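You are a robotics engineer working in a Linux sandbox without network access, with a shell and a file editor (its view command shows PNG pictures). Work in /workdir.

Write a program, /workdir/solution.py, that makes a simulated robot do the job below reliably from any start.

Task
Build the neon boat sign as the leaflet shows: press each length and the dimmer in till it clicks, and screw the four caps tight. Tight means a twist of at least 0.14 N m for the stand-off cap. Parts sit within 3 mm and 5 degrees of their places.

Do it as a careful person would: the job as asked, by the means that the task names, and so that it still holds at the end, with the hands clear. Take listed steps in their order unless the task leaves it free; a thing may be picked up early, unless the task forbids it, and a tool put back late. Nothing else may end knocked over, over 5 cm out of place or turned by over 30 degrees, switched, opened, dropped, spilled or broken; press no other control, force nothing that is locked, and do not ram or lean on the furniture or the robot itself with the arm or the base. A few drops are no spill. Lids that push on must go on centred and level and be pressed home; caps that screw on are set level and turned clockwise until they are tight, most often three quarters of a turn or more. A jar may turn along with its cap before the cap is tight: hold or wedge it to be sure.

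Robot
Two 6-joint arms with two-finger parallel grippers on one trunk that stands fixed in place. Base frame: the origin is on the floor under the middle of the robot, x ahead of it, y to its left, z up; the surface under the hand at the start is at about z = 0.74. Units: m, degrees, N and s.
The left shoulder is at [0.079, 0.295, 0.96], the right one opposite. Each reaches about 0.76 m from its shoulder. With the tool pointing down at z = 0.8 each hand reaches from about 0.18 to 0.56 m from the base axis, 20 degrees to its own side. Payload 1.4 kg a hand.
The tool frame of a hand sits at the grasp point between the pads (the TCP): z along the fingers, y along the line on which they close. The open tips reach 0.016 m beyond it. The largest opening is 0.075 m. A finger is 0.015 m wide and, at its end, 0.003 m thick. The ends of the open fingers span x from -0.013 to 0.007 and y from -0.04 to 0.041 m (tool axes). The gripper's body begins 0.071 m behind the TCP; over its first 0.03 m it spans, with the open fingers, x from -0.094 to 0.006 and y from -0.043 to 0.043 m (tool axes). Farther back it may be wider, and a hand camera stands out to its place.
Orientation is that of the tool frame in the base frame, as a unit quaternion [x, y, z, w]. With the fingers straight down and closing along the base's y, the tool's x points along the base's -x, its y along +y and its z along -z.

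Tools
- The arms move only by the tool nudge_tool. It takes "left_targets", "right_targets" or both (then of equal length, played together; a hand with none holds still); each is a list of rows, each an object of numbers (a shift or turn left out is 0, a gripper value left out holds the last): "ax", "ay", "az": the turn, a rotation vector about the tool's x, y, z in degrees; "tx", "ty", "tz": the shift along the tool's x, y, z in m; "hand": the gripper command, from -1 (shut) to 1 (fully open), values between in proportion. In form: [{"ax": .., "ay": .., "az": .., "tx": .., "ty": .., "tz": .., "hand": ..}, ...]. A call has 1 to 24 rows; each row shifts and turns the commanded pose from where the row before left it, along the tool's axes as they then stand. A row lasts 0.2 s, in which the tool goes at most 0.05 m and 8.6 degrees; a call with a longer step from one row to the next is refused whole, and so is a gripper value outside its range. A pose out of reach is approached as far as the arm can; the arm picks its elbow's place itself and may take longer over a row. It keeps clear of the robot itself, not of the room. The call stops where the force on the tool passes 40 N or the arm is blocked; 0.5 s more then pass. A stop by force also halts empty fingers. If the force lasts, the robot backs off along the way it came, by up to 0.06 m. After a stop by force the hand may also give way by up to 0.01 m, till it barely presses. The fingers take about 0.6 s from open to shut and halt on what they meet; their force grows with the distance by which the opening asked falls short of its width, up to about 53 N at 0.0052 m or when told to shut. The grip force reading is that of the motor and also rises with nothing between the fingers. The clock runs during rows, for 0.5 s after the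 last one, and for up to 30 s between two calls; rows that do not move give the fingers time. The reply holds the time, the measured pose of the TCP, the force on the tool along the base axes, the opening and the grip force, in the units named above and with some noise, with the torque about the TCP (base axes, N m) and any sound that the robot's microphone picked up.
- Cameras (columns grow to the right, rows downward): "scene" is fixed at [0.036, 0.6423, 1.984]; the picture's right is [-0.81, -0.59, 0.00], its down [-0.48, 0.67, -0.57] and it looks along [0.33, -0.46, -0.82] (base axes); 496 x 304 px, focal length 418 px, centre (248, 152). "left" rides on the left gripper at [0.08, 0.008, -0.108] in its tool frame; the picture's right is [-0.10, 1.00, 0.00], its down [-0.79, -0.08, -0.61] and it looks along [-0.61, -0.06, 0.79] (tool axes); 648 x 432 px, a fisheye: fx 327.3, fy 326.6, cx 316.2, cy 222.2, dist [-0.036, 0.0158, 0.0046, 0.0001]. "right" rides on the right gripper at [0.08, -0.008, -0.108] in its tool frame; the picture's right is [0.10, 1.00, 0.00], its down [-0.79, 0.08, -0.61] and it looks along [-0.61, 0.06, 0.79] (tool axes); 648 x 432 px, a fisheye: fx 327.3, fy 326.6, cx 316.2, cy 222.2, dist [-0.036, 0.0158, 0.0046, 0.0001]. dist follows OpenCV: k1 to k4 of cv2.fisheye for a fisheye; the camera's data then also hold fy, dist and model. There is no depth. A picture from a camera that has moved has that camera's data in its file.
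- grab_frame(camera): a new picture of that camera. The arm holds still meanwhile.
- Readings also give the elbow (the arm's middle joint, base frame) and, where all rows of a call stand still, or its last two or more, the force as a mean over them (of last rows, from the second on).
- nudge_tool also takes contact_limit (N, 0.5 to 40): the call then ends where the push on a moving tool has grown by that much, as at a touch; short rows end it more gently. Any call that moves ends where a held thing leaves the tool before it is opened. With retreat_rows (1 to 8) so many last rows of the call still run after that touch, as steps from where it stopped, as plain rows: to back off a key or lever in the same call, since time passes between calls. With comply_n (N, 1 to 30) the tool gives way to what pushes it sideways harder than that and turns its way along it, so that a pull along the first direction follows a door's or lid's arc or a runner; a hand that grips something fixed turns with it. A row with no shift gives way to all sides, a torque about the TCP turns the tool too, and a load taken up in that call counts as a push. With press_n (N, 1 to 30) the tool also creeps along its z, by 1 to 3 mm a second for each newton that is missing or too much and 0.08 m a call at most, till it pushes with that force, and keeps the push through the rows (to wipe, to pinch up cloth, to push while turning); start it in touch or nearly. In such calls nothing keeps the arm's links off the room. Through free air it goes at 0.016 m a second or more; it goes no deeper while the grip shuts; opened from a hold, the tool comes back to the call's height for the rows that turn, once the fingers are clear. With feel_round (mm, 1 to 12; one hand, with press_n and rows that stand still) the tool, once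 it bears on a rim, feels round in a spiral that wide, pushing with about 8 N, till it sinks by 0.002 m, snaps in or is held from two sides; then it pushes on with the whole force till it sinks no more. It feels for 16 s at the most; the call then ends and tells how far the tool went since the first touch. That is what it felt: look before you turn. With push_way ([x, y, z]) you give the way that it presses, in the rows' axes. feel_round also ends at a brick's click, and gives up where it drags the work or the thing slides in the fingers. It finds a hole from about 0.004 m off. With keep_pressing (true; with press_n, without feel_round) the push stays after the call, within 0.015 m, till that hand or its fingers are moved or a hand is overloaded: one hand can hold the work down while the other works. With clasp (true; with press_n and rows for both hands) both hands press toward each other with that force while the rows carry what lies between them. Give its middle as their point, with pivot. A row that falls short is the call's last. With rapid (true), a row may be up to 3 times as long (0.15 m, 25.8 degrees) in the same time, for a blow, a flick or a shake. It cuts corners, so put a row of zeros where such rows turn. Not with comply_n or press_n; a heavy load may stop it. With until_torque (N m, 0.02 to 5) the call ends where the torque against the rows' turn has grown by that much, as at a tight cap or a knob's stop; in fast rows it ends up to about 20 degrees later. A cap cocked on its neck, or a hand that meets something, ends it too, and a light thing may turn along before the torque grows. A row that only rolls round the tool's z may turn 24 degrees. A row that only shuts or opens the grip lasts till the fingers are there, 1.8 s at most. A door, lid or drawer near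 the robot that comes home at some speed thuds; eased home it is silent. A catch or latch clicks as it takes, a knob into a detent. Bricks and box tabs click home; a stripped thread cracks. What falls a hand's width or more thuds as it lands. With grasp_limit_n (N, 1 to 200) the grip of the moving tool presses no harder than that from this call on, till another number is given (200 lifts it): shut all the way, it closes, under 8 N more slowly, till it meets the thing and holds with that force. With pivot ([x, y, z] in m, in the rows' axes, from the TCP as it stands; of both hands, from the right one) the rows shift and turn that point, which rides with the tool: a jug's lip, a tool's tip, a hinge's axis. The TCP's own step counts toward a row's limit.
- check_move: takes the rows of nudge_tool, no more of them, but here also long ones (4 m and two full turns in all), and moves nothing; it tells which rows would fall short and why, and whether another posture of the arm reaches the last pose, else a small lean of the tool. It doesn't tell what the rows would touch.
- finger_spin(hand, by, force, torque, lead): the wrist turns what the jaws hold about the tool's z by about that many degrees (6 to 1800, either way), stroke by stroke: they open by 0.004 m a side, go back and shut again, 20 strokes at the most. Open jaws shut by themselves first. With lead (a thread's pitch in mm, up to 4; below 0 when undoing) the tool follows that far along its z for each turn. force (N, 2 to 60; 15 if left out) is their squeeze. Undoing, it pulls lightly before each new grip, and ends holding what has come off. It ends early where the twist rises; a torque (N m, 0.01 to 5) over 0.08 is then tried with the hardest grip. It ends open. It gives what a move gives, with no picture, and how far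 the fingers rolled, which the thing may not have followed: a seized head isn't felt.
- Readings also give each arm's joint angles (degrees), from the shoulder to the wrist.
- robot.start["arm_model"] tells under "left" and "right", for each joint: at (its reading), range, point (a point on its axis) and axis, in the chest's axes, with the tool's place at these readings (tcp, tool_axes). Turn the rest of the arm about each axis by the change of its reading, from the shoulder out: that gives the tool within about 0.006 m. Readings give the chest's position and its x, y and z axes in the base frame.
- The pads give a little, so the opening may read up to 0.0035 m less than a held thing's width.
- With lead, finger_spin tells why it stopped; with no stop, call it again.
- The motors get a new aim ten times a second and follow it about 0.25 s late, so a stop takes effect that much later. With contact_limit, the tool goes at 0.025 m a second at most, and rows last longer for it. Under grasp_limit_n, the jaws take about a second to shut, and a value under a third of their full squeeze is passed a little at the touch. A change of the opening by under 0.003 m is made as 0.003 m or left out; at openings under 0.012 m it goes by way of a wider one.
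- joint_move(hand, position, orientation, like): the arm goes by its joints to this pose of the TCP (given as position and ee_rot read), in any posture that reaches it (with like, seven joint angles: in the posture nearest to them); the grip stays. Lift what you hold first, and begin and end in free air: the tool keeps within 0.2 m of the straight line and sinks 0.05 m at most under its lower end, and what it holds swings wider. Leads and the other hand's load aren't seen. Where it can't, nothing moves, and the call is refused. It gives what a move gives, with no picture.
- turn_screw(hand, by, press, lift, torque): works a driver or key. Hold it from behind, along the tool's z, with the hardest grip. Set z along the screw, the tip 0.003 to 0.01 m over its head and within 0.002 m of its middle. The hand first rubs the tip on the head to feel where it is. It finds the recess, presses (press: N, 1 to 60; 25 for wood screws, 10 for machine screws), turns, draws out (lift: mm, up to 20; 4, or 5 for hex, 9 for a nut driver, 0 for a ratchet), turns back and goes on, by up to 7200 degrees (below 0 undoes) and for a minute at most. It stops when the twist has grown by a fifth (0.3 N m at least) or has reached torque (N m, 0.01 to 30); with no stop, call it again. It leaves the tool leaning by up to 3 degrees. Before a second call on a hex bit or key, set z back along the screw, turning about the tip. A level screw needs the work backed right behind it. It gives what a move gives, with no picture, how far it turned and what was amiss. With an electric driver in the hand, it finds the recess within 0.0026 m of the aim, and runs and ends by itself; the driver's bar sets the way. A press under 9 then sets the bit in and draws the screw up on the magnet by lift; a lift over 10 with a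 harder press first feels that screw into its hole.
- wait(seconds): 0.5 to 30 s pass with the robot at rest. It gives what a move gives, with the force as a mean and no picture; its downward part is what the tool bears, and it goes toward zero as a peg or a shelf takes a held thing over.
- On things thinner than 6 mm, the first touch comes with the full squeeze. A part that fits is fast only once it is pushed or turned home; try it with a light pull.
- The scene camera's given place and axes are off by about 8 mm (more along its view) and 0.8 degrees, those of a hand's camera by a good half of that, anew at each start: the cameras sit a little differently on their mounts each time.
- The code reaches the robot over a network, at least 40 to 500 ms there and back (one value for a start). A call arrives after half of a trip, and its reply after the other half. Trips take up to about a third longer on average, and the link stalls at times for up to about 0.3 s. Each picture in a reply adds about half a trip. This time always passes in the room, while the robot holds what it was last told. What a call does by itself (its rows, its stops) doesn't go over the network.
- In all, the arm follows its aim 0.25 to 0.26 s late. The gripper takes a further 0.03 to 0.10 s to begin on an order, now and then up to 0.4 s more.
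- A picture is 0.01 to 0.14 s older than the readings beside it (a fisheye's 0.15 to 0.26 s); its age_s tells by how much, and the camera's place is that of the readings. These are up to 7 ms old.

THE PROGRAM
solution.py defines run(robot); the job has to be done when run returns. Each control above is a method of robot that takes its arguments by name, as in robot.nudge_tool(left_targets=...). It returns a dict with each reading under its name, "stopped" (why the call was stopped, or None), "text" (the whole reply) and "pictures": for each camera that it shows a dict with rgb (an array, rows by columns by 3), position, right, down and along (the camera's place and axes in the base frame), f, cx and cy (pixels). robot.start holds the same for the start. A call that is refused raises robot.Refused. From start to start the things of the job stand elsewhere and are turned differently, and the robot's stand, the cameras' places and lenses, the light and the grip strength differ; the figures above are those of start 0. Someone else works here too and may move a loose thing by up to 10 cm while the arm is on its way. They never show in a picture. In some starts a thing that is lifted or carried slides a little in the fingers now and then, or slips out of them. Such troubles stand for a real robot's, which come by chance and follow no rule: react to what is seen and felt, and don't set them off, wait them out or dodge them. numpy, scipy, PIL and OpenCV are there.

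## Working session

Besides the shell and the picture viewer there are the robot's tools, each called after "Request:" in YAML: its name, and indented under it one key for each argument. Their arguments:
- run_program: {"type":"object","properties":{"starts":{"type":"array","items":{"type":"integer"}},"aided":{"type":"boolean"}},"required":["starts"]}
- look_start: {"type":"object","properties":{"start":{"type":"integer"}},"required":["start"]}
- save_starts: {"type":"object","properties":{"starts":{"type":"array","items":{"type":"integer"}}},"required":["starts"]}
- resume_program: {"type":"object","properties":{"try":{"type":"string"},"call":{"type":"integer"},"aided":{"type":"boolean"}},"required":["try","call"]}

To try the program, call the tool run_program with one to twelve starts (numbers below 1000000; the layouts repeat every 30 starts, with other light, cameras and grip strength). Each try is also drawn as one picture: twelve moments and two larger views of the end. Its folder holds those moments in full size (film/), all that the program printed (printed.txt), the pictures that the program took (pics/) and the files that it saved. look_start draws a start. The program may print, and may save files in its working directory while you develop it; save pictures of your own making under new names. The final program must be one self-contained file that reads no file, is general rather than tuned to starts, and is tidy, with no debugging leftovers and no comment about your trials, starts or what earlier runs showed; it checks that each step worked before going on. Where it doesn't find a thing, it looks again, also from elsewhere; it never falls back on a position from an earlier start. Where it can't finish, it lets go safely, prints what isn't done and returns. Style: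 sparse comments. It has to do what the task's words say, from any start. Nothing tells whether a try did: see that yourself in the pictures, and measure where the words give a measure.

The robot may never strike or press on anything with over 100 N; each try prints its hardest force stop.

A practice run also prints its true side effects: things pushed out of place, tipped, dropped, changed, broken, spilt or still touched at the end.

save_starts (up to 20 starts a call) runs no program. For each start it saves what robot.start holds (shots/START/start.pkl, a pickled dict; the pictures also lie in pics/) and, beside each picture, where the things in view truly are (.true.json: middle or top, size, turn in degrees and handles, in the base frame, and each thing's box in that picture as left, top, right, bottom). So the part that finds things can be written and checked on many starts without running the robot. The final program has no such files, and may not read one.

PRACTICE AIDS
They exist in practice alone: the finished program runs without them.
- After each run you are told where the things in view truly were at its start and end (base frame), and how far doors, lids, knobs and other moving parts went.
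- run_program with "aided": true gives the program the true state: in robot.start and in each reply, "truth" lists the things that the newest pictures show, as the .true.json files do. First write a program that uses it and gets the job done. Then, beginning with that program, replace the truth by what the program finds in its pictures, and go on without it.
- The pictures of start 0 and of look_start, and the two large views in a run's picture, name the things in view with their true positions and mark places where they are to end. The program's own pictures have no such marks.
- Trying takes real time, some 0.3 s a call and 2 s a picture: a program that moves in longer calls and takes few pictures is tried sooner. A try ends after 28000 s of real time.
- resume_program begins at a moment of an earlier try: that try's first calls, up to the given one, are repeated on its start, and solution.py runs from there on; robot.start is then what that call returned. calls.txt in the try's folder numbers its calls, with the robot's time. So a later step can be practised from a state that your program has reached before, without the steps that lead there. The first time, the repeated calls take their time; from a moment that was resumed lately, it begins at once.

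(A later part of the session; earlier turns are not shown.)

```bash
cd /workdir; cat src/40_arm.py; cat dev/harness.py
```

```text
# ---------------------------------------------------------------- the arms

# Joint offsets (degrees), then shift and turn of the arm's root and of its flange.
ERROR_MEAN = np.r_[np.zeros(8), -0.003, 0, -0.014, np.zeros(7)]
ERROR_SPREAD = np.r_[0.4, 0.6, 0.6, 2.5, 2, 0.7, np.array([9, 4, 3]) * MM, np.radians([0.2, 0.5, 0.5]),
                     np.array([8, 5, 7]) * MM, np.radians([0.7, 0.9, 4.5])]
SAG = np.array([0, 0.045, 0.022, 0.254, 0.607, 0])  # degrees per N m
BACKLASH = np.array([0.177, 0.097, 0.035, 0.057, 0.108, 0.066])
STIFFNESS = np.radians([80, 80, 80, 10, 10, 10])  # N m per degree
BIAS = np.array([0, -0.22, 0.05, -0.2, 0.04, 0])  # the middle of a joint's friction, degrees
JITTER = np.array([0.06, 0.14, 0.22, 0.13, 0.08, 0.1])  # how exactly a joint stops after a run
STICK = np.array([0.12, 0.17, 0.5, 0.15, 0.16, 0.1])  # and after a small step
LOW, HIGH = np.array([-100, -70, -68, -84, -78, -113]), np.array([100, 108, 74, 84, 78, 113])
ACROSS = 72  # how far an arm may swing in front of the trunk
SUBSETS, SHOULDER = grid(*[(0, 1)] * 6), np.eye(6)[1]
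MOST_LEAD = np.repeat((18, 25), 3)  # how far a joint's aim may be ahead of it in a push, degrees
LIGHT_PUSH, BODY_GAP = 7, 0.012
PUSHES = grid(*[np.linspace(-0.35, 0.35, 15)] * 2, (-1,))
TOLERANCE = np.array([0.0005, 0.0005, 0.0012])
LOOSE = np.diag(1 / np.r_[0.001, 0.001, 0.001, np.radians([2.5, 2.5, 2])])


def sag(hand, q):
    torque = weight_torque(hand, q)
    return SAG * torque + np.array([0, 0, 0, 0.16, 0, 0]) * np.tanh(torque / 0.1)


def true_tool(hand, errors, sagged):
    root = pose(None, arm_root(hand))
    return root @ twist(errors[6:12]) @ inv(root) @ forward(hand, sagged + errors[:6]) @ twist(errors[12:])


class Arm:
    """One arm: knows its true pose from its calibration, and steers its joints through their friction."""

    def __init__(self, robot, hand, sounds):
        self.robot, self.hand, self.sounds = robot, hand, sounds
        self.errors, self.mount, self.gain = ERROR_MEAN.copy(), MOUNT[hand], np.ones(3)
        self.aim, self.adrift = read_joints(hand, robot.start), True
        self.low, self.high, self.trails = LOW.copy(), HIGH.copy(), np.zeros((2, 6, 3)).tolist()
        (self.low if hand == 'left' else self.high)[0] = -SIDE[hand] * ACROSS
        self.read(robot.start)

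    def band(self, q):
        """How far a joint's reading trails its aim."""
        load = abs(weight_torque(self.hand, q))
        return np.array([0.35, 0.06, 1.1, 1.12, 1.03, 0.8]) + load * (0, 0.15, 0, 0, 0, 0)

    def hear(self, reply):
        self.sounds.extend((sound, self.tool[:3, 3]) for sound in re.findall(r'\b(snap|pop)\b', reply['text']))

    def read(self, reply):
        reading = read_joints(self.hand, reply)
        self.q = reading - BACKLASH * np.clip(1.3 * (self.aim - reading) / self.band(reading), -1, 1)
        self.width, self.force = reply[self.hand + '_width'], np.array(reply[self.hand + '_ft_force'])
        self.reply = reply

    def tool_at(self, q):
        return true_tool(self.hand, self.errors, q + sag(self.hand, q))

    @property
    def tool(self):
        return self.tool_at(self.q)

    def sagged_joints(self, tools):
        root = pose(None, arm_root(self.hand))
        nominal = (root @ inv(twist(self.errors[6:12])) @ inv(root)) @ tools @ inv(twist(self.errors[12:]))
        return inverse(self.hand, nominal) - self.errors[:6]

    def joints(self, tools):
        """Joint angles for true tool poses; NaN for those out of reach."""
        sagged = self.sagged_joints(tools)
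        q = sagged - sag(self.hand, sagged - sag(self.hand, sagged))
        q[~np.all((q > self.low) & (q < self.high), -1)] = np.nan
        return q

    def near(self, tool, offset):
        """The shifted pose, leaned so that the sticky elbow need not turn on the way between the two."""
        q = self.sagged_joints(tool)
        leans = Rotation.from_rotvec(np.outer(np.linspace(-0.06, 0.06, 41), turn(2, np.nan_to_num(q[0]))[:, 1]))
        tools = pose(leans.as_matrix() @ tool[:3, :3], tool[:3, 3] + offset)
        bend = abs(self.joints(tools)[:, 2] - self.joints(tool)[2])
        return shifted(tool, offset) if np.isnan(bend).all() else tools[np.nanargmin(bend)]

    def send(self, aims, opening=None, opening_row=0, **options):
        """Plays joint aims as rows. A call that is cut short raises Trouble."""
        if self.adrift:
            self.jump(self.aim)
        rows, last = [], self.aim
        for aim in aims:
            for count in range(1, 200):
                poses = forward(self.hand, np.linspace(last, aim, count + 1))
                steps = untwist(inv(poses[:-1]) @ poses[1:])
                if norm(steps[:, :3]).max() < 0.048 and norm(steps[:, 3:]).max() < np.radians(8.4):
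                    break
            rows += [dict(zip(('tx', 'ty', 'tz', 'ax', 'ay', 'az'), map(float, (*s[:3], *np.degrees(s[3:]))))) for s in steps]
            last = aim
        for row, width in zip(rows[opening_row:], () if opening is None else np.atleast_1d(opening)):
            row['hand'] = float(np.clip(2 * width / WIDE_OPEN - 1, -1, 1))
        self.aim = last
        for first in range(0, len(rows), 24):
            try:
                reply = self.robot.nudge_tool(**{self.hand + '_targets': rows[first:first + 24]}, **options)
            except self.robot.Refused as refusal:
                reply = dict(self.reply, stopped=str(refusal), text='')
            self.hear(reply)
            if reply['stopped'] or 'out of reach' in reply['text']:
                self.aim, self.adrift = read_joints(self.hand, reply), True
                self.read(reply)
                raise Trouble(reply['stopped'] or 'a pose is out of reach')
        self.read(reply)

    def jump(self, q):
        """Moves by an absolute command, which also makes the aim known again."""
        tool, side = forward(self.hand, q), SIDE[self.hand]
        like = [-side * q[0], q[1], 0, q[2] + 90, q[3], side * q[4] + 90, -side * q[5]]
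        self.adrift = False
        try:
            reply = self.robot.joint_move(hand=self.hand, position=tool[:3, 3].tolist(), like=[float(a) for a in like],
                                          orientation=Rotation.from_matrix(tool[:3, :3]).as_quat().tolist())
        except self.robot.Refused:
            return
        self.aim = q
        self.hear(reply)
        self.read(reply)

    def lead(self, q, way):
        """The aim, less the angle, at which joints that turn this way come to rest."""
        back, forth = np.array([[np.median(seen[-25:]) for seen in side] for side in self.trails])
        return BIAS + way * (self.band(q) + BACKLASH) + (1 - way) / 2 * back + (1 + way) / 2 * forth

    def learn_friction(self, step):
        trail = self.aim - self.q - BIAS - np.sign(step) * (self.band(self.q) + BACKLASH)
        for j in np.flatnonzero((abs(step) > 1.2) & (abs(trail) < 0.8)):
            self.trails[int(step[j] > 0)][j].append(trail[j])

    def glide(self, path, opening=None, **options):
        """Follows joint poses, each joint led by its friction, and slows down at the end."""
        if not len(path) or np.isnan(path).any():
            raise Trouble('a pose is out of reach')
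        aims, last, lead = [], self.q, self.aim - self.q
        for q in path:
            lead = np.where(abs(q - last) > 0.3, self.lead(q, np.sign(q - last)), lead)
            aims.append(q + lead)
            last, step = q, q - last
        longest = max(abs(step).max(), 0.1)
        ending = [aims[-1] - step * rest / longest for rest in (5, 2, 0.6, 0, 0) if rest < longest]
        self.send(aims[:-1] + ending, opening, **options)
        self.learn_friction(step)
        self.adrift = abs(self.q - last).max() > 2.5
        if self.adrift: log('  ADRIFT',self.q-last) #dbg

    def miss(self, tool, q=None):
        now = self.tool_at(self.q if q is None else q)
        return np.r_[tool[:3, 3] - now[:3, 3], Rotation.from_matrix(tool[:3, :3] @ now[:3, :3].T).as_rotvec()]

    def step_to(self, tool, weights):
        """A joint move to a nearby pose, leaving still those joints whose jitter would do more harm than good."""
        def solve(parts, miss):
            return np.linalg.solve(np.swapaxes(parts, -1, -2) @ parts + np.eye(6) * 0.01, (miss @ parts)[..., None])[..., 0]

        jac, miss = weights @ np.radians(jacobian(self.hand, self.q)), weights @ self.miss(tool)
        steps = solve(jac * SUBSETS[:, None], miss)
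        jitter = np.where(abs(steps) > 1.2, JITTER, STICK) * SUBSETS * norm(jac.T)
        best = (norm(steps @ jac.T - miss) ** 2 + norm(jitter) ** 2).argmin()
        step = steps[best] + solve(jac * SUBSETS[best], weights @ self.miss(tool, self.q + steps[best]))
        return step * SUBSETS[best]

    def creep(self, step):
        """A short, slow move: takes up the slack in the joints that have to turn, then turns them together."""
        if not np.all((self.q + step > self.low - 2) & (self.q + step < self.high + 2)):
            raise Trouble('a pose is out of reach')
        way, middle = np.sign(step), self.lead(self.q, 0)
        start = self.q + np.where(way == 0, middle + 0.85 * (self.aim - self.q - middle), self.lead(self.q, way))
        start = np.where((way * (self.aim - start) > 0) & (abs(step) < 0.5), self.aim, start)
        aims = np.linspace(start, start + step, int(abs(step).max() / 1.2) + 2)
        self.send([*aims[int(abs(start - self.aim).max() < 0.6):], aims[-1]])
        self.learn_friction(step)

    def ease(self, tool, weights=LOOSE):
        self.creep(self.step_to(tool, weights))

    def settle(self, tool, weights=LOOSE, within=1.8, tries=4):
        """Creeps up on a nearby pose, till the weighted miss is small enough."""
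        for _ in range(tries):
            if abs(weights @ self.miss(tool)).max() < within or not self.step_to(tool, weights).any():
                break
            self.ease(tool, weights)

    def nod(self, q, depth):
        """The turn of the shoulder alone that lowers the tool so far: the one move that keeps to its line."""
        return SHOULDER * np.degrees(depth / -jacobian(self.hand, q)[2, 1])

    def raised(self, tool, height):
        q = self.joints(tool)
        if np.isnan(q).any():
            raise Trouble('a pose is out of reach')
        return self.tool_at(q - self.nod(q, height))

    def sink_to(self, tool, beyond):
        self.creep(self.nod(self.q, beyond - self.miss(tool)[2]))

    def aiming_weights(self, points):
        """Weighs a miss by what it does to these points, and hardly at all along the way that the shoulder lowers them."""
        levers = np.asarray(points) - self.tool[:3, 3]
        shifts = [np.c_[np.eye(3), np.cross(np.eye(3), lever).T] / TOLERANCE[:, None] for lever in levers]
        weights = np.concatenate(shifts + [np.eye(6)[3:] / np.radians(2)])
        way = unit(weights @ jacobian(self.hand, self.q)[:, 1])
        return weights - 0.7 * np.outer(way, way @ weights)

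    def pushes(self, q, point, force, slants=PUSHES):
        """The joints' leads for pushes of various slants, and costs for slant, for a strained wrist and for force not to be had."""
        leads, q = force * slants @ jacobian(self.hand, q, point)[..., :3, :] / STIFFNESS, q[..., None, :]
        free = np.minimum(np.where(leads > 0, self.high - q, q - self.low) + 4, MOST_LEAD)
        share = (free / abs(leads).clip(1e-9)).min(-1).clip(0, 1)
        room, left = off_body(self.hand, q), off_body(self.hand, q + leads * share[..., None])
        share *= np.where(left < np.minimum(room, BODY_GAP), (room - BODY_GAP).clip(0) / (room - left).clip(1e-9), 1)
        leads *= share[..., None]
        return leads, ((1 - share) * force / 3) ** 2 + (norm(slants[:, :2]) / 0.15) ** 2 + (abs(leads[..., 3:]).max(-1) / 12) ** 2

    def push(self, point, force):
        """Bears down on what the hand touches, and eases off to a light push."""
        leads, cost = self.pushes(self.q, point, force)
        lead = leads[cost.argmin()]
        ramp = np.linspace(self.aim, self.q + lead, int(abs(lead).sum() / 7) + 3)[1:]
        q0=self.q #dbg
        self.send([*ramp, *[ramp[-1]] * 3, self.q + lead * LIGHT_PUSH / force])
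        log('    push %.0f cost %.1f slant'%(force,cost.min()),PUSHES[cost.argmin(),:2],'F',self.force,'lead',lead,'moved',(self.tool-self.tool_at(q0))[:3,3]*1000,'w %.1f'%(self.width*1000),[s for s,_ in self.sounds]) #dbg

    def grip(self, opening, **options):
        """Moves the fingers; before they open, it takes the strain off the joints."""
        try:
            self.send([self.q + self.lead(self.q, 0)] * 2 if opening else [self.aim], opening, -1, **options)
        except Trouble:
            self.send([self.aim], opening, **options)

    def look(self):
        reply = self.robot.grab_frame(camera=self.hand)
        self.hear(reply)
        shot = reply['pictures'][self.hand]
        self.gain = table_gain(shot['rgb'], self.gain)
        picture = Picture(shot, self.gain, self.mount, self.width)
        picture.q, picture.hand = self.q, self.hand
        picture.place(self.tool)
        return picture


class Calibration:
    """Finds the arms' errors and the board's place from pictures of the board."""

    def __init__(self, arms):
        self.arms, self.views, self.board = arms, [], flat_pose(0.45, 0, BOARD_Z, 90)

    def add(self, picture, fit):
        if not self.views:
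            self.board = flat_pose(*fit.pose[:2, 3], BOARD_Z, yaw_of(fit.pose))
        floor = np.diag(np.r_[[0.0003] * 3, np.radians([0.07] * 3)] ** 2)
        weight = np.linalg.cholesky(np.linalg.inv(np.linalg.inv(fit.information + np.eye(6) * 10) + floor)).T
        self.views.append([picture.hand, picture.q + sag(picture.hand, picture.q), inv(fit.pose) @ picture.camera, weight])
        self.solve(3 if len(self.views) < 20 else 1)

    def move_board(self, seen):
        board = flat_pose(*seen[:2, 3], BOARD_Z, yaw_of(seen))
        for view in self.views:
            view[2] = inv(board) @ self.board @ view[2]
        self.board = board

    def solve(self, rounds):
        groups = {hand: [np.array(c) for c in zip(*(v[1:] for v in self.views if v[0] == hand))] for hand in self.arms}

        def misses(hand, errors, board):
            q, cameras, weights = groups[hand]
            seen = cameras @ inv(self.arms[hand].mount)
            modelled = inv(flat_pose(*board[:2], BOARD_Z, board[2])) @ true_tool(hand, errors, q)
            spin = Rotation.from_matrix(modelled[:, :3, :3] @ np.swapaxes(seen[:, :3, :3], 1, 2)).as_rotvec()
            return (weights @ np.c_[modelled[:, :3, 3] - seen[:, :3, 3], spin][..., None])[..., 0]

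        spread = np.r_[ERROR_SPREAD, ERROR_SPREAD, 0.1, 0.1, 20]
        for _ in range(rounds):
            x = np.concatenate([arm.errors for arm in self.arms.values()] + [self.board[:2, 3], [yaw_of(self.board)]])
            normal, gradient = np.eye(39), (x - np.r_[ERROR_MEAN, ERROR_MEAN, x[36:]]) / spread
            for number, hand in enumerate(self.arms):
                if not groups[hand]:
                    continue
                own = np.r_[18 * number:18 * number + 18, 36:39]
                values = np.array([misses(hand, v[:18], v[18:]) for v in x[own] + np.r_[[np.zeros(21)], np.diag(spread[own]) * 1e-4]])
                trust = np.repeat(1 / (1 + norm(values[0]) ** 2 / 100), 6)
                jac = (values[1:] - values[0]).reshape(21, -1) / 1e-4
                normal[np.ix_(own, own)] += (jac * trust) @ jac.T
                gradient[own] += (jac * trust) @ values[0].ravel()
            x -= np.linalg.solve(normal, gradient) * spread
            for number, arm in enumerate(self.arms.values()):
                arm.errors = x[18 * number:18 * number + 18]
            self.board = flat_pose(*x[36:38], BOARD_Z, x[38])
import pickle,os,time,traceback,re
np.set_printoptions(precision=2,suppress=True,linewidth=200)
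LOG=open('log.txt','w');SHOTS=[];LAST=[];CALLS=[]
S6=np.array([1000,1000,1000,57.3,57.3,57.3])
def log(*a): print(*a,file=LOG,flush=True)
class Spy:
    def __init__(s,robot,count=0): s._r=robot;s.start=robot.start;s.Refused=robot.Refused;s.count=count;s.truth=robot.start.get('truth');s.time=robot.start.get('time_s',0)
    def __getattr__(s,name):
        f=getattr(s._r,name)
        def call(**k):
            try: r=f(**k)
            except s.Refused as e: log('  REFUSED',name,str(e)[:300]);raise
            s.count+=1;s.time=r.get('time_s',s.time)
            if r.get('pictures'): s.truth=r.get('truth')
            CALLS.append((s.count,name,k,{a:b for a,b in r.items() if a not in('pictures','truth')}))
            extra=[l for l in r['text'].splitlines() if not re.match(r'(time_s|left_|right_|chest|right joints|left joints|stops so far)',l)]
            if extra and name!='grab_frame': log('  #%d %s: %s'%(s.count,name,' | '.join(extra)[:400]))
            return r
        return call
_look=Arm.look
def look(arm):
    p=_look(arm);p.number=len(SHOTS);LAST[:]=[p]
    SHOTS.append(dict(call=arm.robot.count,hand=arm.hand,q=p.q,tool=p.tool,mount=p.mount,gain=arm.gain,width=arm.width,truth=arm.robot.truth,force=arm.force));return p
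Arm.look=look
class _P(pickle.Pickler):
    def persistent_id(s,o):
        if isinstance(o,Spy): return 'robot'
        if isinstance(o,type) and globals().get(o.__name__) is o and o.__module__==Arm.__module__: return 'class '+o.__name__
def checkpoint(w,tag,*more):
    with open('ck_%s.pkl'%tag,'wb') as f: _P(f).dump((w.robot.count,w,more))
    log('checkpoint',tag,'call',w.robot.count,'t',w.robot.time)
def restore(robot,path):
    spy=Spy(robot) if robot else None
    class U(pickle.Unpickler):
        def persistent_load(s,i): return spy if i=='robot' else globals()[i[6:]]
    count,w,more=U(open(path,'rb')).load()
    if spy: spy.count=count
    return (w,*more)
def true_of(robot,name):
    t=robot.truth;t=t['things'] if isinstance(t,dict) else t or []
    return [(x['centre'],x['yaw'],x.get('tilt')) for x in t if name in x['name']]
def guarded(f):
    def run(robot):
        pickle.dump({k:v for k,v in robot.start.items() if k!='pictures'},open('start.pkl','wb'))
        try: f(robot)
        except Exception: s=traceback.format_exc();log(s);print(s[-600:])
        finally: pickle.dump((SHOTS,CALLS),open('calls.pkl','wb'))
    return run
def cap_height(job,board,place):
    p=LAST[0];g=board@place.seat;f=fit_shape([p],place.shape,g,(.0002,.0002,.004,1,1,1),(8,5,3,3))
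    return 'pic %d h %.1f (%.2f)'%(p.number,1000*(inv(g)@f.pose)[2,3],f.share)
def probe(*a): pass
def groups(job):
    out={}
    for p in job.bench.places: out.setdefault(p.shape,[]).append(p)
    return list(out.values())
```

```bash
cd /workdir; cat src/80_work.py
```

```text
# ---------------------------------------------------------------- picking and placing

GRIP_FORCE = 45
IN_GRIP = (0.0012, 0.0008, 0.0012, 1.5, 1.5, 2.5)
SLID, CAP_SLID = (0.006, 0.004, 0.006, 10, 10, 5), (0.003, 0.003, 0.003, 3, 3, 1)


def way_out(tool):
    """Upward along the plane of the pads."""
    closing = tool[:3, 1]
    return unit(UP - closing * closing[2])


def fingertips(arm):
    return apply(arm.tool, (0, 0, 0.014))


def bear_on(arm, touch):
    """Sets the fingertips on a part with a light push; gives how far below it they are aimed."""
    arm.settle(arm.raised(touch, 0.006), arm.aiming_weights([fingertips(arm)]), 2)
    depth = 0.003 + 0.025 * jacobian(arm.hand, arm.q)[2, 1] ** 2
    arm.sink_to(touch, depth)
    return depth


def fills_grip(arm, span):
    return max(span - 0.011, 0.003) < arm.width < span + 0.004


def least_share(thing):
    """How much of a loose part's outline has to show."""
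    return 0.5 if thing.shape.name == 'cap' else 0.55 if is_raised(thing.pose) else 0.7


class Handler(Cell):
    """Moves loose parts about."""

    def widest_opening(self, arm, tool, least):
        relief = Relief(self.bench)
        room = relief.clearance(arm, tool, least)
        for extra in (0.012, 0.008, 0.004):
            if all(relief.clearance(arm, tool, least + e) >= min(room, 0.001) for e in np.arange(0.002, extra + 0.003, 0.002)):
                return least + extra
        return least

    def confirm(self, thing, picture, fit):
        """Brings a part's pose up to date; if the fit does not show it, the part has to be found anew."""
        log('  spot',picture.number,thing.shape.name,fit.count,'%.2f'%fit.share,'sd %.1f'%(1000*np.sqrt(np.trace(fit.covariance[:2,:2]))),untwist(inv(thing.pose)@fit.pose)*S6) #dbg
        raised = is_raised(thing.pose)
        if fit.share < least_share(thing) or np.sqrt(np.trace(fit.covariance[:2, :2])) > (0.01 if raised else 0.0065):
            self.misses.append(thing.pose[:3, 3])
            self.bench.forget(thing)
            self.bench.note(picture)
            raise Trouble('the %s does not lie where it was seen' % thing.shape.name)
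        thing.pose, thing.distance = settled(fit.pose), norm(fit.pose[:3, 3] - picture.camera[:3, 3])

    def find_foot(self, thing, contrary):
        """Looks at a length on its side from beside it, to tell its sharp-edged foot from its rounded top."""
        def rate_eyes(eyes):
            x, y, z = apply(inv(thing.pose), eyes).T
            return ((np.degrees(np.arctan2(abs(y), z)) - 43) / 6) ** 2 + (x / 0.12) ** 2

        middle = thing.pose[:3, 3]
        views = (self.view(self.nearest_arm(middle), middle, distance, room=0.02, rate_eyes=rate_eyes)
                 for distance in max(0.13 + thing.shape.radius, 0.18) + np.array([0, 0.04, 0.09]))
        picture = next(filter(None, views), None)
        if picture:
            facing = apply(inv(thing.pose), picture.camera[:3, 3])[1] > 0
            _, (_, toward), (_, away) = fit_resting(picture, thing.shape, thing.pose @ pose(turn(2, 0 if facing else 180)), WIDE)
            log('  FOOT',picture.number,'eye',apply(inv(thing.pose),picture.camera[:3,3])*1000,[round(float(f.misfit*f.visible),1) for f in (toward,away)],contrary) #dbg
            fit = toward if shows_crease(picture, thing.shape, toward.pose) != contrary else away
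            fit.share = max(toward.share, away.share)
            self.confirm(thing, picture, fit)
        thing.foot_known = True

    def overlook(self, arm, thing, tool):
        """Looks at a part from a little behind a pose of the hand; gives the picture and the part's pose as this arm sees it."""
        expected = thing.pose
        overlooks = np.r_[tool @ pose(None, np.outer((0.09, 0.07, 0.05), -UP)), [shifted(tool, HOVER * UP)]]
        self.travel(arm, [overlooks[np.isfinite(strain(arm, overlooks, 0)).argmax()]], WIDE_OPEN)
        picture = arm.look()
        ways = fit_resting(picture, thing.shape, expected, WIDE)
        log('  ways',[round(float(f.misfit*f.visible),1) for _,f in ways]) #dbg
        shape, fit = likeliest(ways)
        self.confirm(thing, picture, fit)
        if shape is not thing.shape:
            thing.shape, thing.foot_known = shape, False
            raise Trouble('the %s rests on another side than expected' % shape.name)
        lies = pose(expected[:3, :3], fit.pose[:3, 3]) if shape.name == 'cap' else ways[shape is not shape.upright][1].pose
        thing.pose = settled(lies)
        return picture, lies

    def approach(self, move):
        """Brings the hand to just over a part, by two pictures; gives the part's pose as this arm sees it."""
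        arm, thing, shape, planned = move.arm, move.thing, move.thing.shape, move.thing.pose
        first, lies = self.overlook(arm, thing, planned @ move.hold)
        if norm(apply(planned, shape.line) - apply(thing.pose, shape.line)).max() > 0.012:
            raise Trouble('the %s has moved' % shape.name)
        tool = lies @ move.hold
        opening = move.opening if move.squared is None else self.widest_opening(arm, thing.pose @ move.hold, move.opening)
        way = way_out(tool)
        arm.glide(arm.joints(np.array([shifted(tool, 0.04 * way), arm.near(tool, 0.02 * way)])), opening)
        for reaches in ((8, 5, 3), WIDE):
            if is_raised(lies):
                fit = fit_shape([first, arm.look()], shape, lies, (0.006, 0.006, 0.006, 5, 5, 3), (12, *reaches))
            else:
                fit = fit_shape([arm.look()], shape, lies, (0.003, 0.003, 0.0015, 0.3, 0.3, 2), reaches)
            log('  close',fit.count,'%.2f'%fit.share,untwist(inv(lies)@fit.pose)*S6,'open',opening,'z %.1f'%(1000*(fit.pose[2,3]-TABLE_Z))) #dbg
            if fit.share > 0.75 * least_share(thing) and norm(fit.pose[:3, 3] - lies[:3, 3]) < 0.015:
                return fit.pose
        raise Trouble('the %s has moved' % shape.name)

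    def roll_over(self, move):
        """Sets one fingertip on a length that lies on its side and spreads the fingers, which tips it onto its foot."""
        arm, thing = move.arm, move.thing
        lies = self.approach(move)
        touch = lies @ move.hold
        bear_on(arm, touch)
        log('  touch miss',apply(inv(lies),arm.tool[:3,3])*1000-move.hold[:3,3]*1000,'F',arm.force) #dbg
        self.bench.remove(thing)
        thing = Thing(thing.shape.upright, thing.pose @ pose(None, (0, 0.0135, 0)))
        self.bench.things.append(thing)
        arm.send(np.linspace(arm.aim, arm.aim + arm.nod(arm.q, 0.005), len(SPREAD))[1:], SPREAD[1:])
        log('  drag miss',apply(inv(lies),arm.tool[:3,3])*1000-move.hold[:3,3]*1000,'F',arm.force,'w',arm.width) #dbg
        arm.glide(arm.joints(np.array([shifted(touch, height * UP) for height in (0.015, HOVER)])))
        self.overlook(arm, thing, shifted(touch, lies[:3, 1] * 0.012))
        log('  ROLLED') #dbg

    def draw_nearer(self, move):
        """Pulls at a part's top, which makes it slide or tumble toward the arm."""
        arm, thing = move.arm, move.thing
        touch = self.approach(move) @ move.hold
        depth, way = bear_on(arm, touch), unit(homeward(arm, touch))
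        log('  touch miss',arm.miss(touch)*S6,'F',arm.force) #dbg
        tips = pose(None, fingertips(arm))
        end = shifted(tips @ twist(np.r_[0, 0, 0, 0.12 * np.cross(way, UP)]) @ inv(tips) @ arm.tool, 0.028 * way)
        thing.pose, thing.foot_known = shifted(thing.pose, 0.012 * way), False
        arm.glide(arm.joints(shifted(blend(arm.tool, end, 10), -depth * UP)))
        log('  draw miss',arm.miss(end)*S6,'F',arm.force) #dbg
        arm.glide(arm.joints(np.array([shifted(end, height * UP) for height in (0.015, HOVER)])))
        self.overlook(arm, thing, shifted(touch, 0.012 * way))

    def close_on(self, arm, shape, lies, hold, leeway):
        """Comes down around a part and grips it; gives how far the hand was off along its pads."""
        tool = lies @ hold
        arm.ease(tool)
        arm.settle(tool, tries=3)
        log('  grip miss',arm.miss(tool)*S6) #dbg
        miss = arm.miss(tool)[:3]
        if max(abs(miss @ tool[:3, 1]), 1.4 * -miss[2], norm(miss) / 2) > leeway:
            raise Trouble('the fingers do not get round the %s' % shape.name)
        along_pads = untwist(inv(tool) @ arm.tool) * (1, 0, 1, 0, 1, 0)
        arm.grip(0, grasp_limit_n=GRIP_FORCE)
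        if not fills_grip(arm, shape.span(hold)):
            raise Trouble('the fingers have missed the %s' % shape.name)
        return twist(along_pads)

    def take(self, move):
        arm, thing = move.arm, move.thing
        off = self.close_on(arm, thing.shape, self.approach(move), move.hold, 0.009 if is_raised(thing.pose) else 0.006)
        self.grasp = self.first_grasp = move.squared @ off
        self.bench.remove(thing)
        self.held = thing
        arm.glide(arm.joints(np.array([shifted(arm.tool, HOVER * UP)])))
        self.check_hold(arm, arm.look())

    @property
    def span(self):
        return self.held.shape.span(self.grasp)

    def check_hold(self, arm, picture):
        """Finds how the part sits in the fingers; gives its pose and its shape as squashed by them."""
        def attempt(scale, spreads, reaches):
            shape = held.squashed(self.grasp, scale)
            return fit_shape([picture], shape, arm.tool @ inv(self.first_grasp), spreads, reaches,
                             apply(self.grasp, (0, 0, 0.012)), arm.tool @ inv(self.grasp)), shape

        def doubt(attempted):
            return 4 * attempted[0].misfit * attempted[0].visible + attempted[0].surprise

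        held = self.held.shape
        if not fills_grip(arm, self.span):
            raise Trouble('the %s has slipped out' % held.name)
        squash = (arm.width + 0.0008) / self.span
        scales = (1,) if held.name == 'cap' else (1, 0.96, 0.92) if squash > 0.85 else squash + np.array([0, -0.04, 0.04])
        wide = CAP_SLID if held.name == 'cap' else SLID
        SHOTS[-1].update(held=held.name,grasp=self.grasp,first=self.first_grasp,side=held is not held.upright) #dbg
        best = min((attempt(s, IN_GRIP, r) for s in scales for r in ((4, 3, 3), (10, 6, 4, 3, 3))), key=doubt)
        slid = min((attempt(s, wide, (18, 14, 10, 6, 4, 3, 3)) for s in scales), key=doubt)
        log('  hold',picture.number,'w %.1f'%(arm.width*1000),best[0].count,'%.2f %.2f'%(best[0].share,slid[0].share),'doubt %.0f %.0f'%(doubt(best),doubt(slid)),untwist(self.first_grasp@inv(arm.tool)@best[0].pose)*S6) #dbg
        better = slid[0].share > max(best[0].share + 0.08, 0.65 * (held.name == 'cap')) or best[0].surprise > 40
        if better and doubt(slid) < doubt(best) - 40:
            log('  SLID',untwist(self.first_grasp@inv(arm.tool)@slid[0].pose)*S6) #dbg
            best, self.first_grasp = slid, inv(slid[0].pose) @ arm.tool
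        self.grasp = inv(best[0].pose) @ arm.tool
        return best[0].pose, best[1]

    def back_out(self, arm):
        tool, way = arm.tool, way_out(arm.tool)
        arm.ease(shifted(tool, 0.008 * way))
        arm.glide(arm.joints(np.array([shifted(tool, 0.016 * way), shifted(tool, 0.016 * way + 0.026 * UP)])))

    def let_go(self, arm, opening):
        self.held = None
        arm.grip(opening)
        self.back_out(arm)

    def put(self, arm, spot):
        thing = self.held
        tool = spot @ set_down(thing.shape, self.grasp)
        self.travel(arm, [shifted(tool, HOVER * UP), arm.near(tool, 0.016 * UP)])
        self.check_hold(arm, arm.look())
        tool = spot @ set_down(thing.shape, self.grasp)
        arm.ease(shifted(tool, -0.006 * UP))
        log('  put miss',arm.miss(tool)*S6,'F',arm.force) #dbg
        if arm.miss(tool)[2] < -0.008:
            raise Trouble('something is in the way of the %s' % thing.shape.name)
        lies = arm.tool @ inv(self.grasp)
        thing.pose, thing.distance, thing.foot_known = flat_pose(*lies[:2, 3], TABLE_Z, yaw_of(lies)), 0.6, False
        self.bench.things.append(thing)
        self.let_go(arm, self.span + 0.012)

    def set_aside(self, arm):
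        """Puts what the hand holds on a free spot of the table."""
        shape = self.held.shape
        spots, crowded = self.bench.free_spots(shape)
        tools = spots @ set_down(shape, self.grasp)
        cost = crowded + strain(arm, tools) + 3 * norm(tools[:, :3, 3] - arm.tool[:3, 3]) + self.random.random(len(tools)) / 2
        best = np.argsort(cost)[:min(np.isfinite(cost).sum(), 300)]
        best = best[Relief(self.bench).clearance(arm, shifted(tools[best], 0.004 * UP), self.span + 0.012) > 0]
        if not len(best):
            raise Trouble('there is no room for the %s' % shape.name)
        self.put(arm, spots[best[0]])


# ---------------------------------------------------------------- fitting parts to the board

PRESSES, POKES = (23, 32, 38), (23, 32, 38, 42)  # N
ENTRY = 0.007  # how far over its seat a part meets the clips' lead-ins
ON_TOP = 0.008  # and how far over it the part rests on the clips
NUDGES = (0, -0.0017, 0.0017, -0.0032, 0.0032)


def key_points(place):
    """Where a part has to go in: at its ends and its clips."""
    return np.r_[place.shape.line[[0, -1]], np.c_[place.clips, np.zeros(len(place.clips))]]


def line_of_sight(arm, board):
    """The way from the camera to the fingertips, in the board's axes, for each metre over the ground."""
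    ray = (fingertips(arm) - apply(arm.tool, arm.mount[:3, 3])) @ board[:3, :3]
    return ray / norm(ray[:2])


class Fitter(Handler):
    def sight(self, arm, board):
        """Finds the held part and the board in one picture; gives the board's pose as this arm sees it."""
        picture = arm.look()
        held = [self.check_hold(arm, picture)] if self.held else []
        SHOTS[-1].update(board=board,states=[p.state for p in self.bench.places]) #dbg
        fit = fit_board(picture, self.bench.places, board, (0.004, 0.004, 0.003, 1, 1, 1), (8, 5, 3, 3), held)
        log('  board',picture.number,fit.count,'%.2f'%fit.share,untwist(inv(board)@fit.pose)*S6,'sd',np.sqrt(np.diag(fit.covariance))[:3]*1000) #dbg
        if fit.share < 0.45:
            self.board_in_doubt = True
            raise Trouble('the board is not where it was')
        return fit.pose

    def come_over(self, arm, tool, above, opening=None):
        """Goes to a pose above one on the board, and notes if the board has shifted."""
        board = self.bench.board
        self.travel(arm, [shifted(board @ tool, HOVER * UP), above], opening)
        seen = self.sight(arm, board)
        if norm((seen @ tool - board @ tool)[:2, 3]) > 0.003:
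            log('  BOARD SHIFTED') #dbg
            self.calibration.move_board(seen)
        return seen

    def hover(self, arm, seat):
        """The pose from which the shoulder lowers the held part into the lead-ins, just clear of the clips."""
        entry = shifted(seat @ self.grasp, ENTRY * UP)
        lowest = apply(arm.raised(entry, 0.01) @ inv(self.grasp), self.held.shape.points)[:, 2].min()
        return arm.raised(entry, 0.01 + seat[2, 3] - SEAT_HEIGHT + CLIP_HEIGHT + 0.005 - lowest)

    def line_up(self, arm, place, board, seat):
        weights = arm.aiming_weights(apply(arm.tool @ inv(self.grasp), key_points(place)))
        arm.settle(self.hover(arm, board @ seat), weights, 2.5, 2)
        board = self.sight(arm, board)
        arm.settle(self.hover(arm, board @ seat), weights, 1.5, 5)
        log('  hover miss',arm.miss(self.hover(arm, board@seat))*S6,'worst %.1f'%abs(weights@arm.miss(self.hover(arm, board@seat))).max()) #dbg
        return board

    def gauge(self, arm, place, board, seat):
        """Looks how far the held part's ends and clip points are from their places; gives the board's pose too."""
        points = key_points(place)
        if self.clicked:
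            return board, 0 * points
        board = self.sight(arm, board)
        off = apply(inv(board) @ arm.tool @ inv(self.grasp), points) - apply(seat, points)
        log('  off',off.T.ravel()*1000,'F',arm.force,true_of(self.robot,place.shape.name)) #dbg
        return board, off

    def press(self, arm, middle, forces=PRESSES):
        """Presses harder and harder till the click, at last leaning over beyond the part's middle."""
        beyond = middle + 0.8 * (middle - fingertips(arm)) * (1, 1, 0)
        with contextlib.suppress(Trouble):
            for force in forces:
                if not self.clicked:
                    arm.push(middle, force)
            if not self.clicked and norm(beyond - middle) > 0.004:
                arm.push(beyond, force)

    def note_click(self, place):
        clicked = self.clicked
        self.listen_anew()
        if clicked and place.shape.name != 'cap':
            place.state = 'seated'

    def bring(self, arm, place):
        """Carries the held part over its place; gives the board's pose, and the part's pose on the board."""
        cost, seat, short = (a[0] for a in rate_seats(self.bench, Relief(self.bench), arm, place, self.grasp[None]))
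        if not np.isfinite(cost):
            raise Trouble('the %s cannot be seated from this grip' % place.shape.name)
        above, seat = arm.raised(shifted(seat @ self.grasp, ENTRY * UP), 0.016), inv(self.bench.board) @ seat
        self.listen_anew()
        return self.come_over(arm, seat @ self.grasp, above), seat, short

    def leave(self, arm, place, board):
        place.state, place.turned = 'loose', 0
        self.let_go(arm, self.widest_opening(arm, self.bench.board @ inv(board) @ arm.tool, place.shape.width + 0.006))
        self.note_click(place)
        log('  end',self.robot.time) #dbg

    def seat(self, arm, places):
        """Lowers the held part into the first place that it fits, and presses it in."""
        place, nudges = places[0], [0, *NUDGES]
        board, seat, short = self.bring(arm, place)
        for attempt, nudge in enumerate(nudges):
            ray = line_of_sight(arm, board)
            aimed = shifted(seat, nudge * ray * (1, 1, 0))
            board = self.line_up(arm, place, board, aimed)
            if place.shape.name == 'wave' and arm.width < 0.009 and len(places) > 1:  # it fills the grip only over its own place
                log('  WRONG TWIN') #dbg
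                self.held.misfits.append(place)
                return self.seat(arm, places[1:])
            arm.sink_to(board @ seat @ self.grasp, -0.003)
            board, off = self.gauge(arm, place, board, seat)
            if not self.clicked and off[:, 2].mean() < max(0.007, short + 0.0025):
                self.press(arm, apply(board @ seat, place.shape.centre))
                log('  PRESSED',place.shape.name,self.clicked,'short %.1f'%(short*1000)) #dbg
                board, off = self.gauge(arm, place, board, seat)
            if off[:, 2].max() < 0.006:
                return self.leave(arm, place, board)
            if attempt == 0:  # heights and distances along the line of sight err together
                nudges[1] = np.clip((off[:, 2].mean() - ON_TOP) / ray[2], -0.003, 0.003)
            arm.sink_to(self.hover(arm, board @ aimed), 0)
        raise Trouble('the %s does not go into its place' % place.shape.name)

    def press_again(self, move, place):
        """Presses a part that lies loose between its clips: with the fingertips on its top, or with a new grip."""
        arm, tool = move.arm, place.seat @ move.hold
        log('TOP',place.shape.name,arm.hand,move.kind,move.opening,move.hold[:3,3]*1000,'cost %.1f'%move.cost,'tilt %.0f'%angle_between(tool[:3,2],-UP),'t',self.robot.time,'call',self.robot.count) #dbg
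        board = self.come_over(arm, tool, arm.near(self.bench.board @ tool, 0.02 * UP), move.opening)
        if move.kind == 'poke':
            arm.settle(arm.raised(shifted(board @ tool, 0.002 * UP), 0.008), arm.aiming_weights([fingertips(arm)]), 2)
            arm.sink_to(board @ tool, 0.002)
            log('  touch',(apply(inv(board),arm.tool[:3,3])-tool[:3,3])*1000,'F',arm.force) #dbg
            self.press(arm, fingertips(arm), POKES)
        else:
            arm.settle(arm.near(board @ tool, 0.02 * UP), tries=2)
            self.close_on(arm, place.shape, shifted(board @ place.seat, MM * UP), move.hold, 0.006)
            self.press(arm, apply(board @ place.seat, place.shape.centre))
            arm.grip(move.opening)
        log('  PRESSED',place.shape.name,self.clicked) #dbg
        self.back_out(arm)
        self.note_click(place)
        if place.state != 'seated':
            raise Trouble('the %s does not click' % place.shape.name)
```

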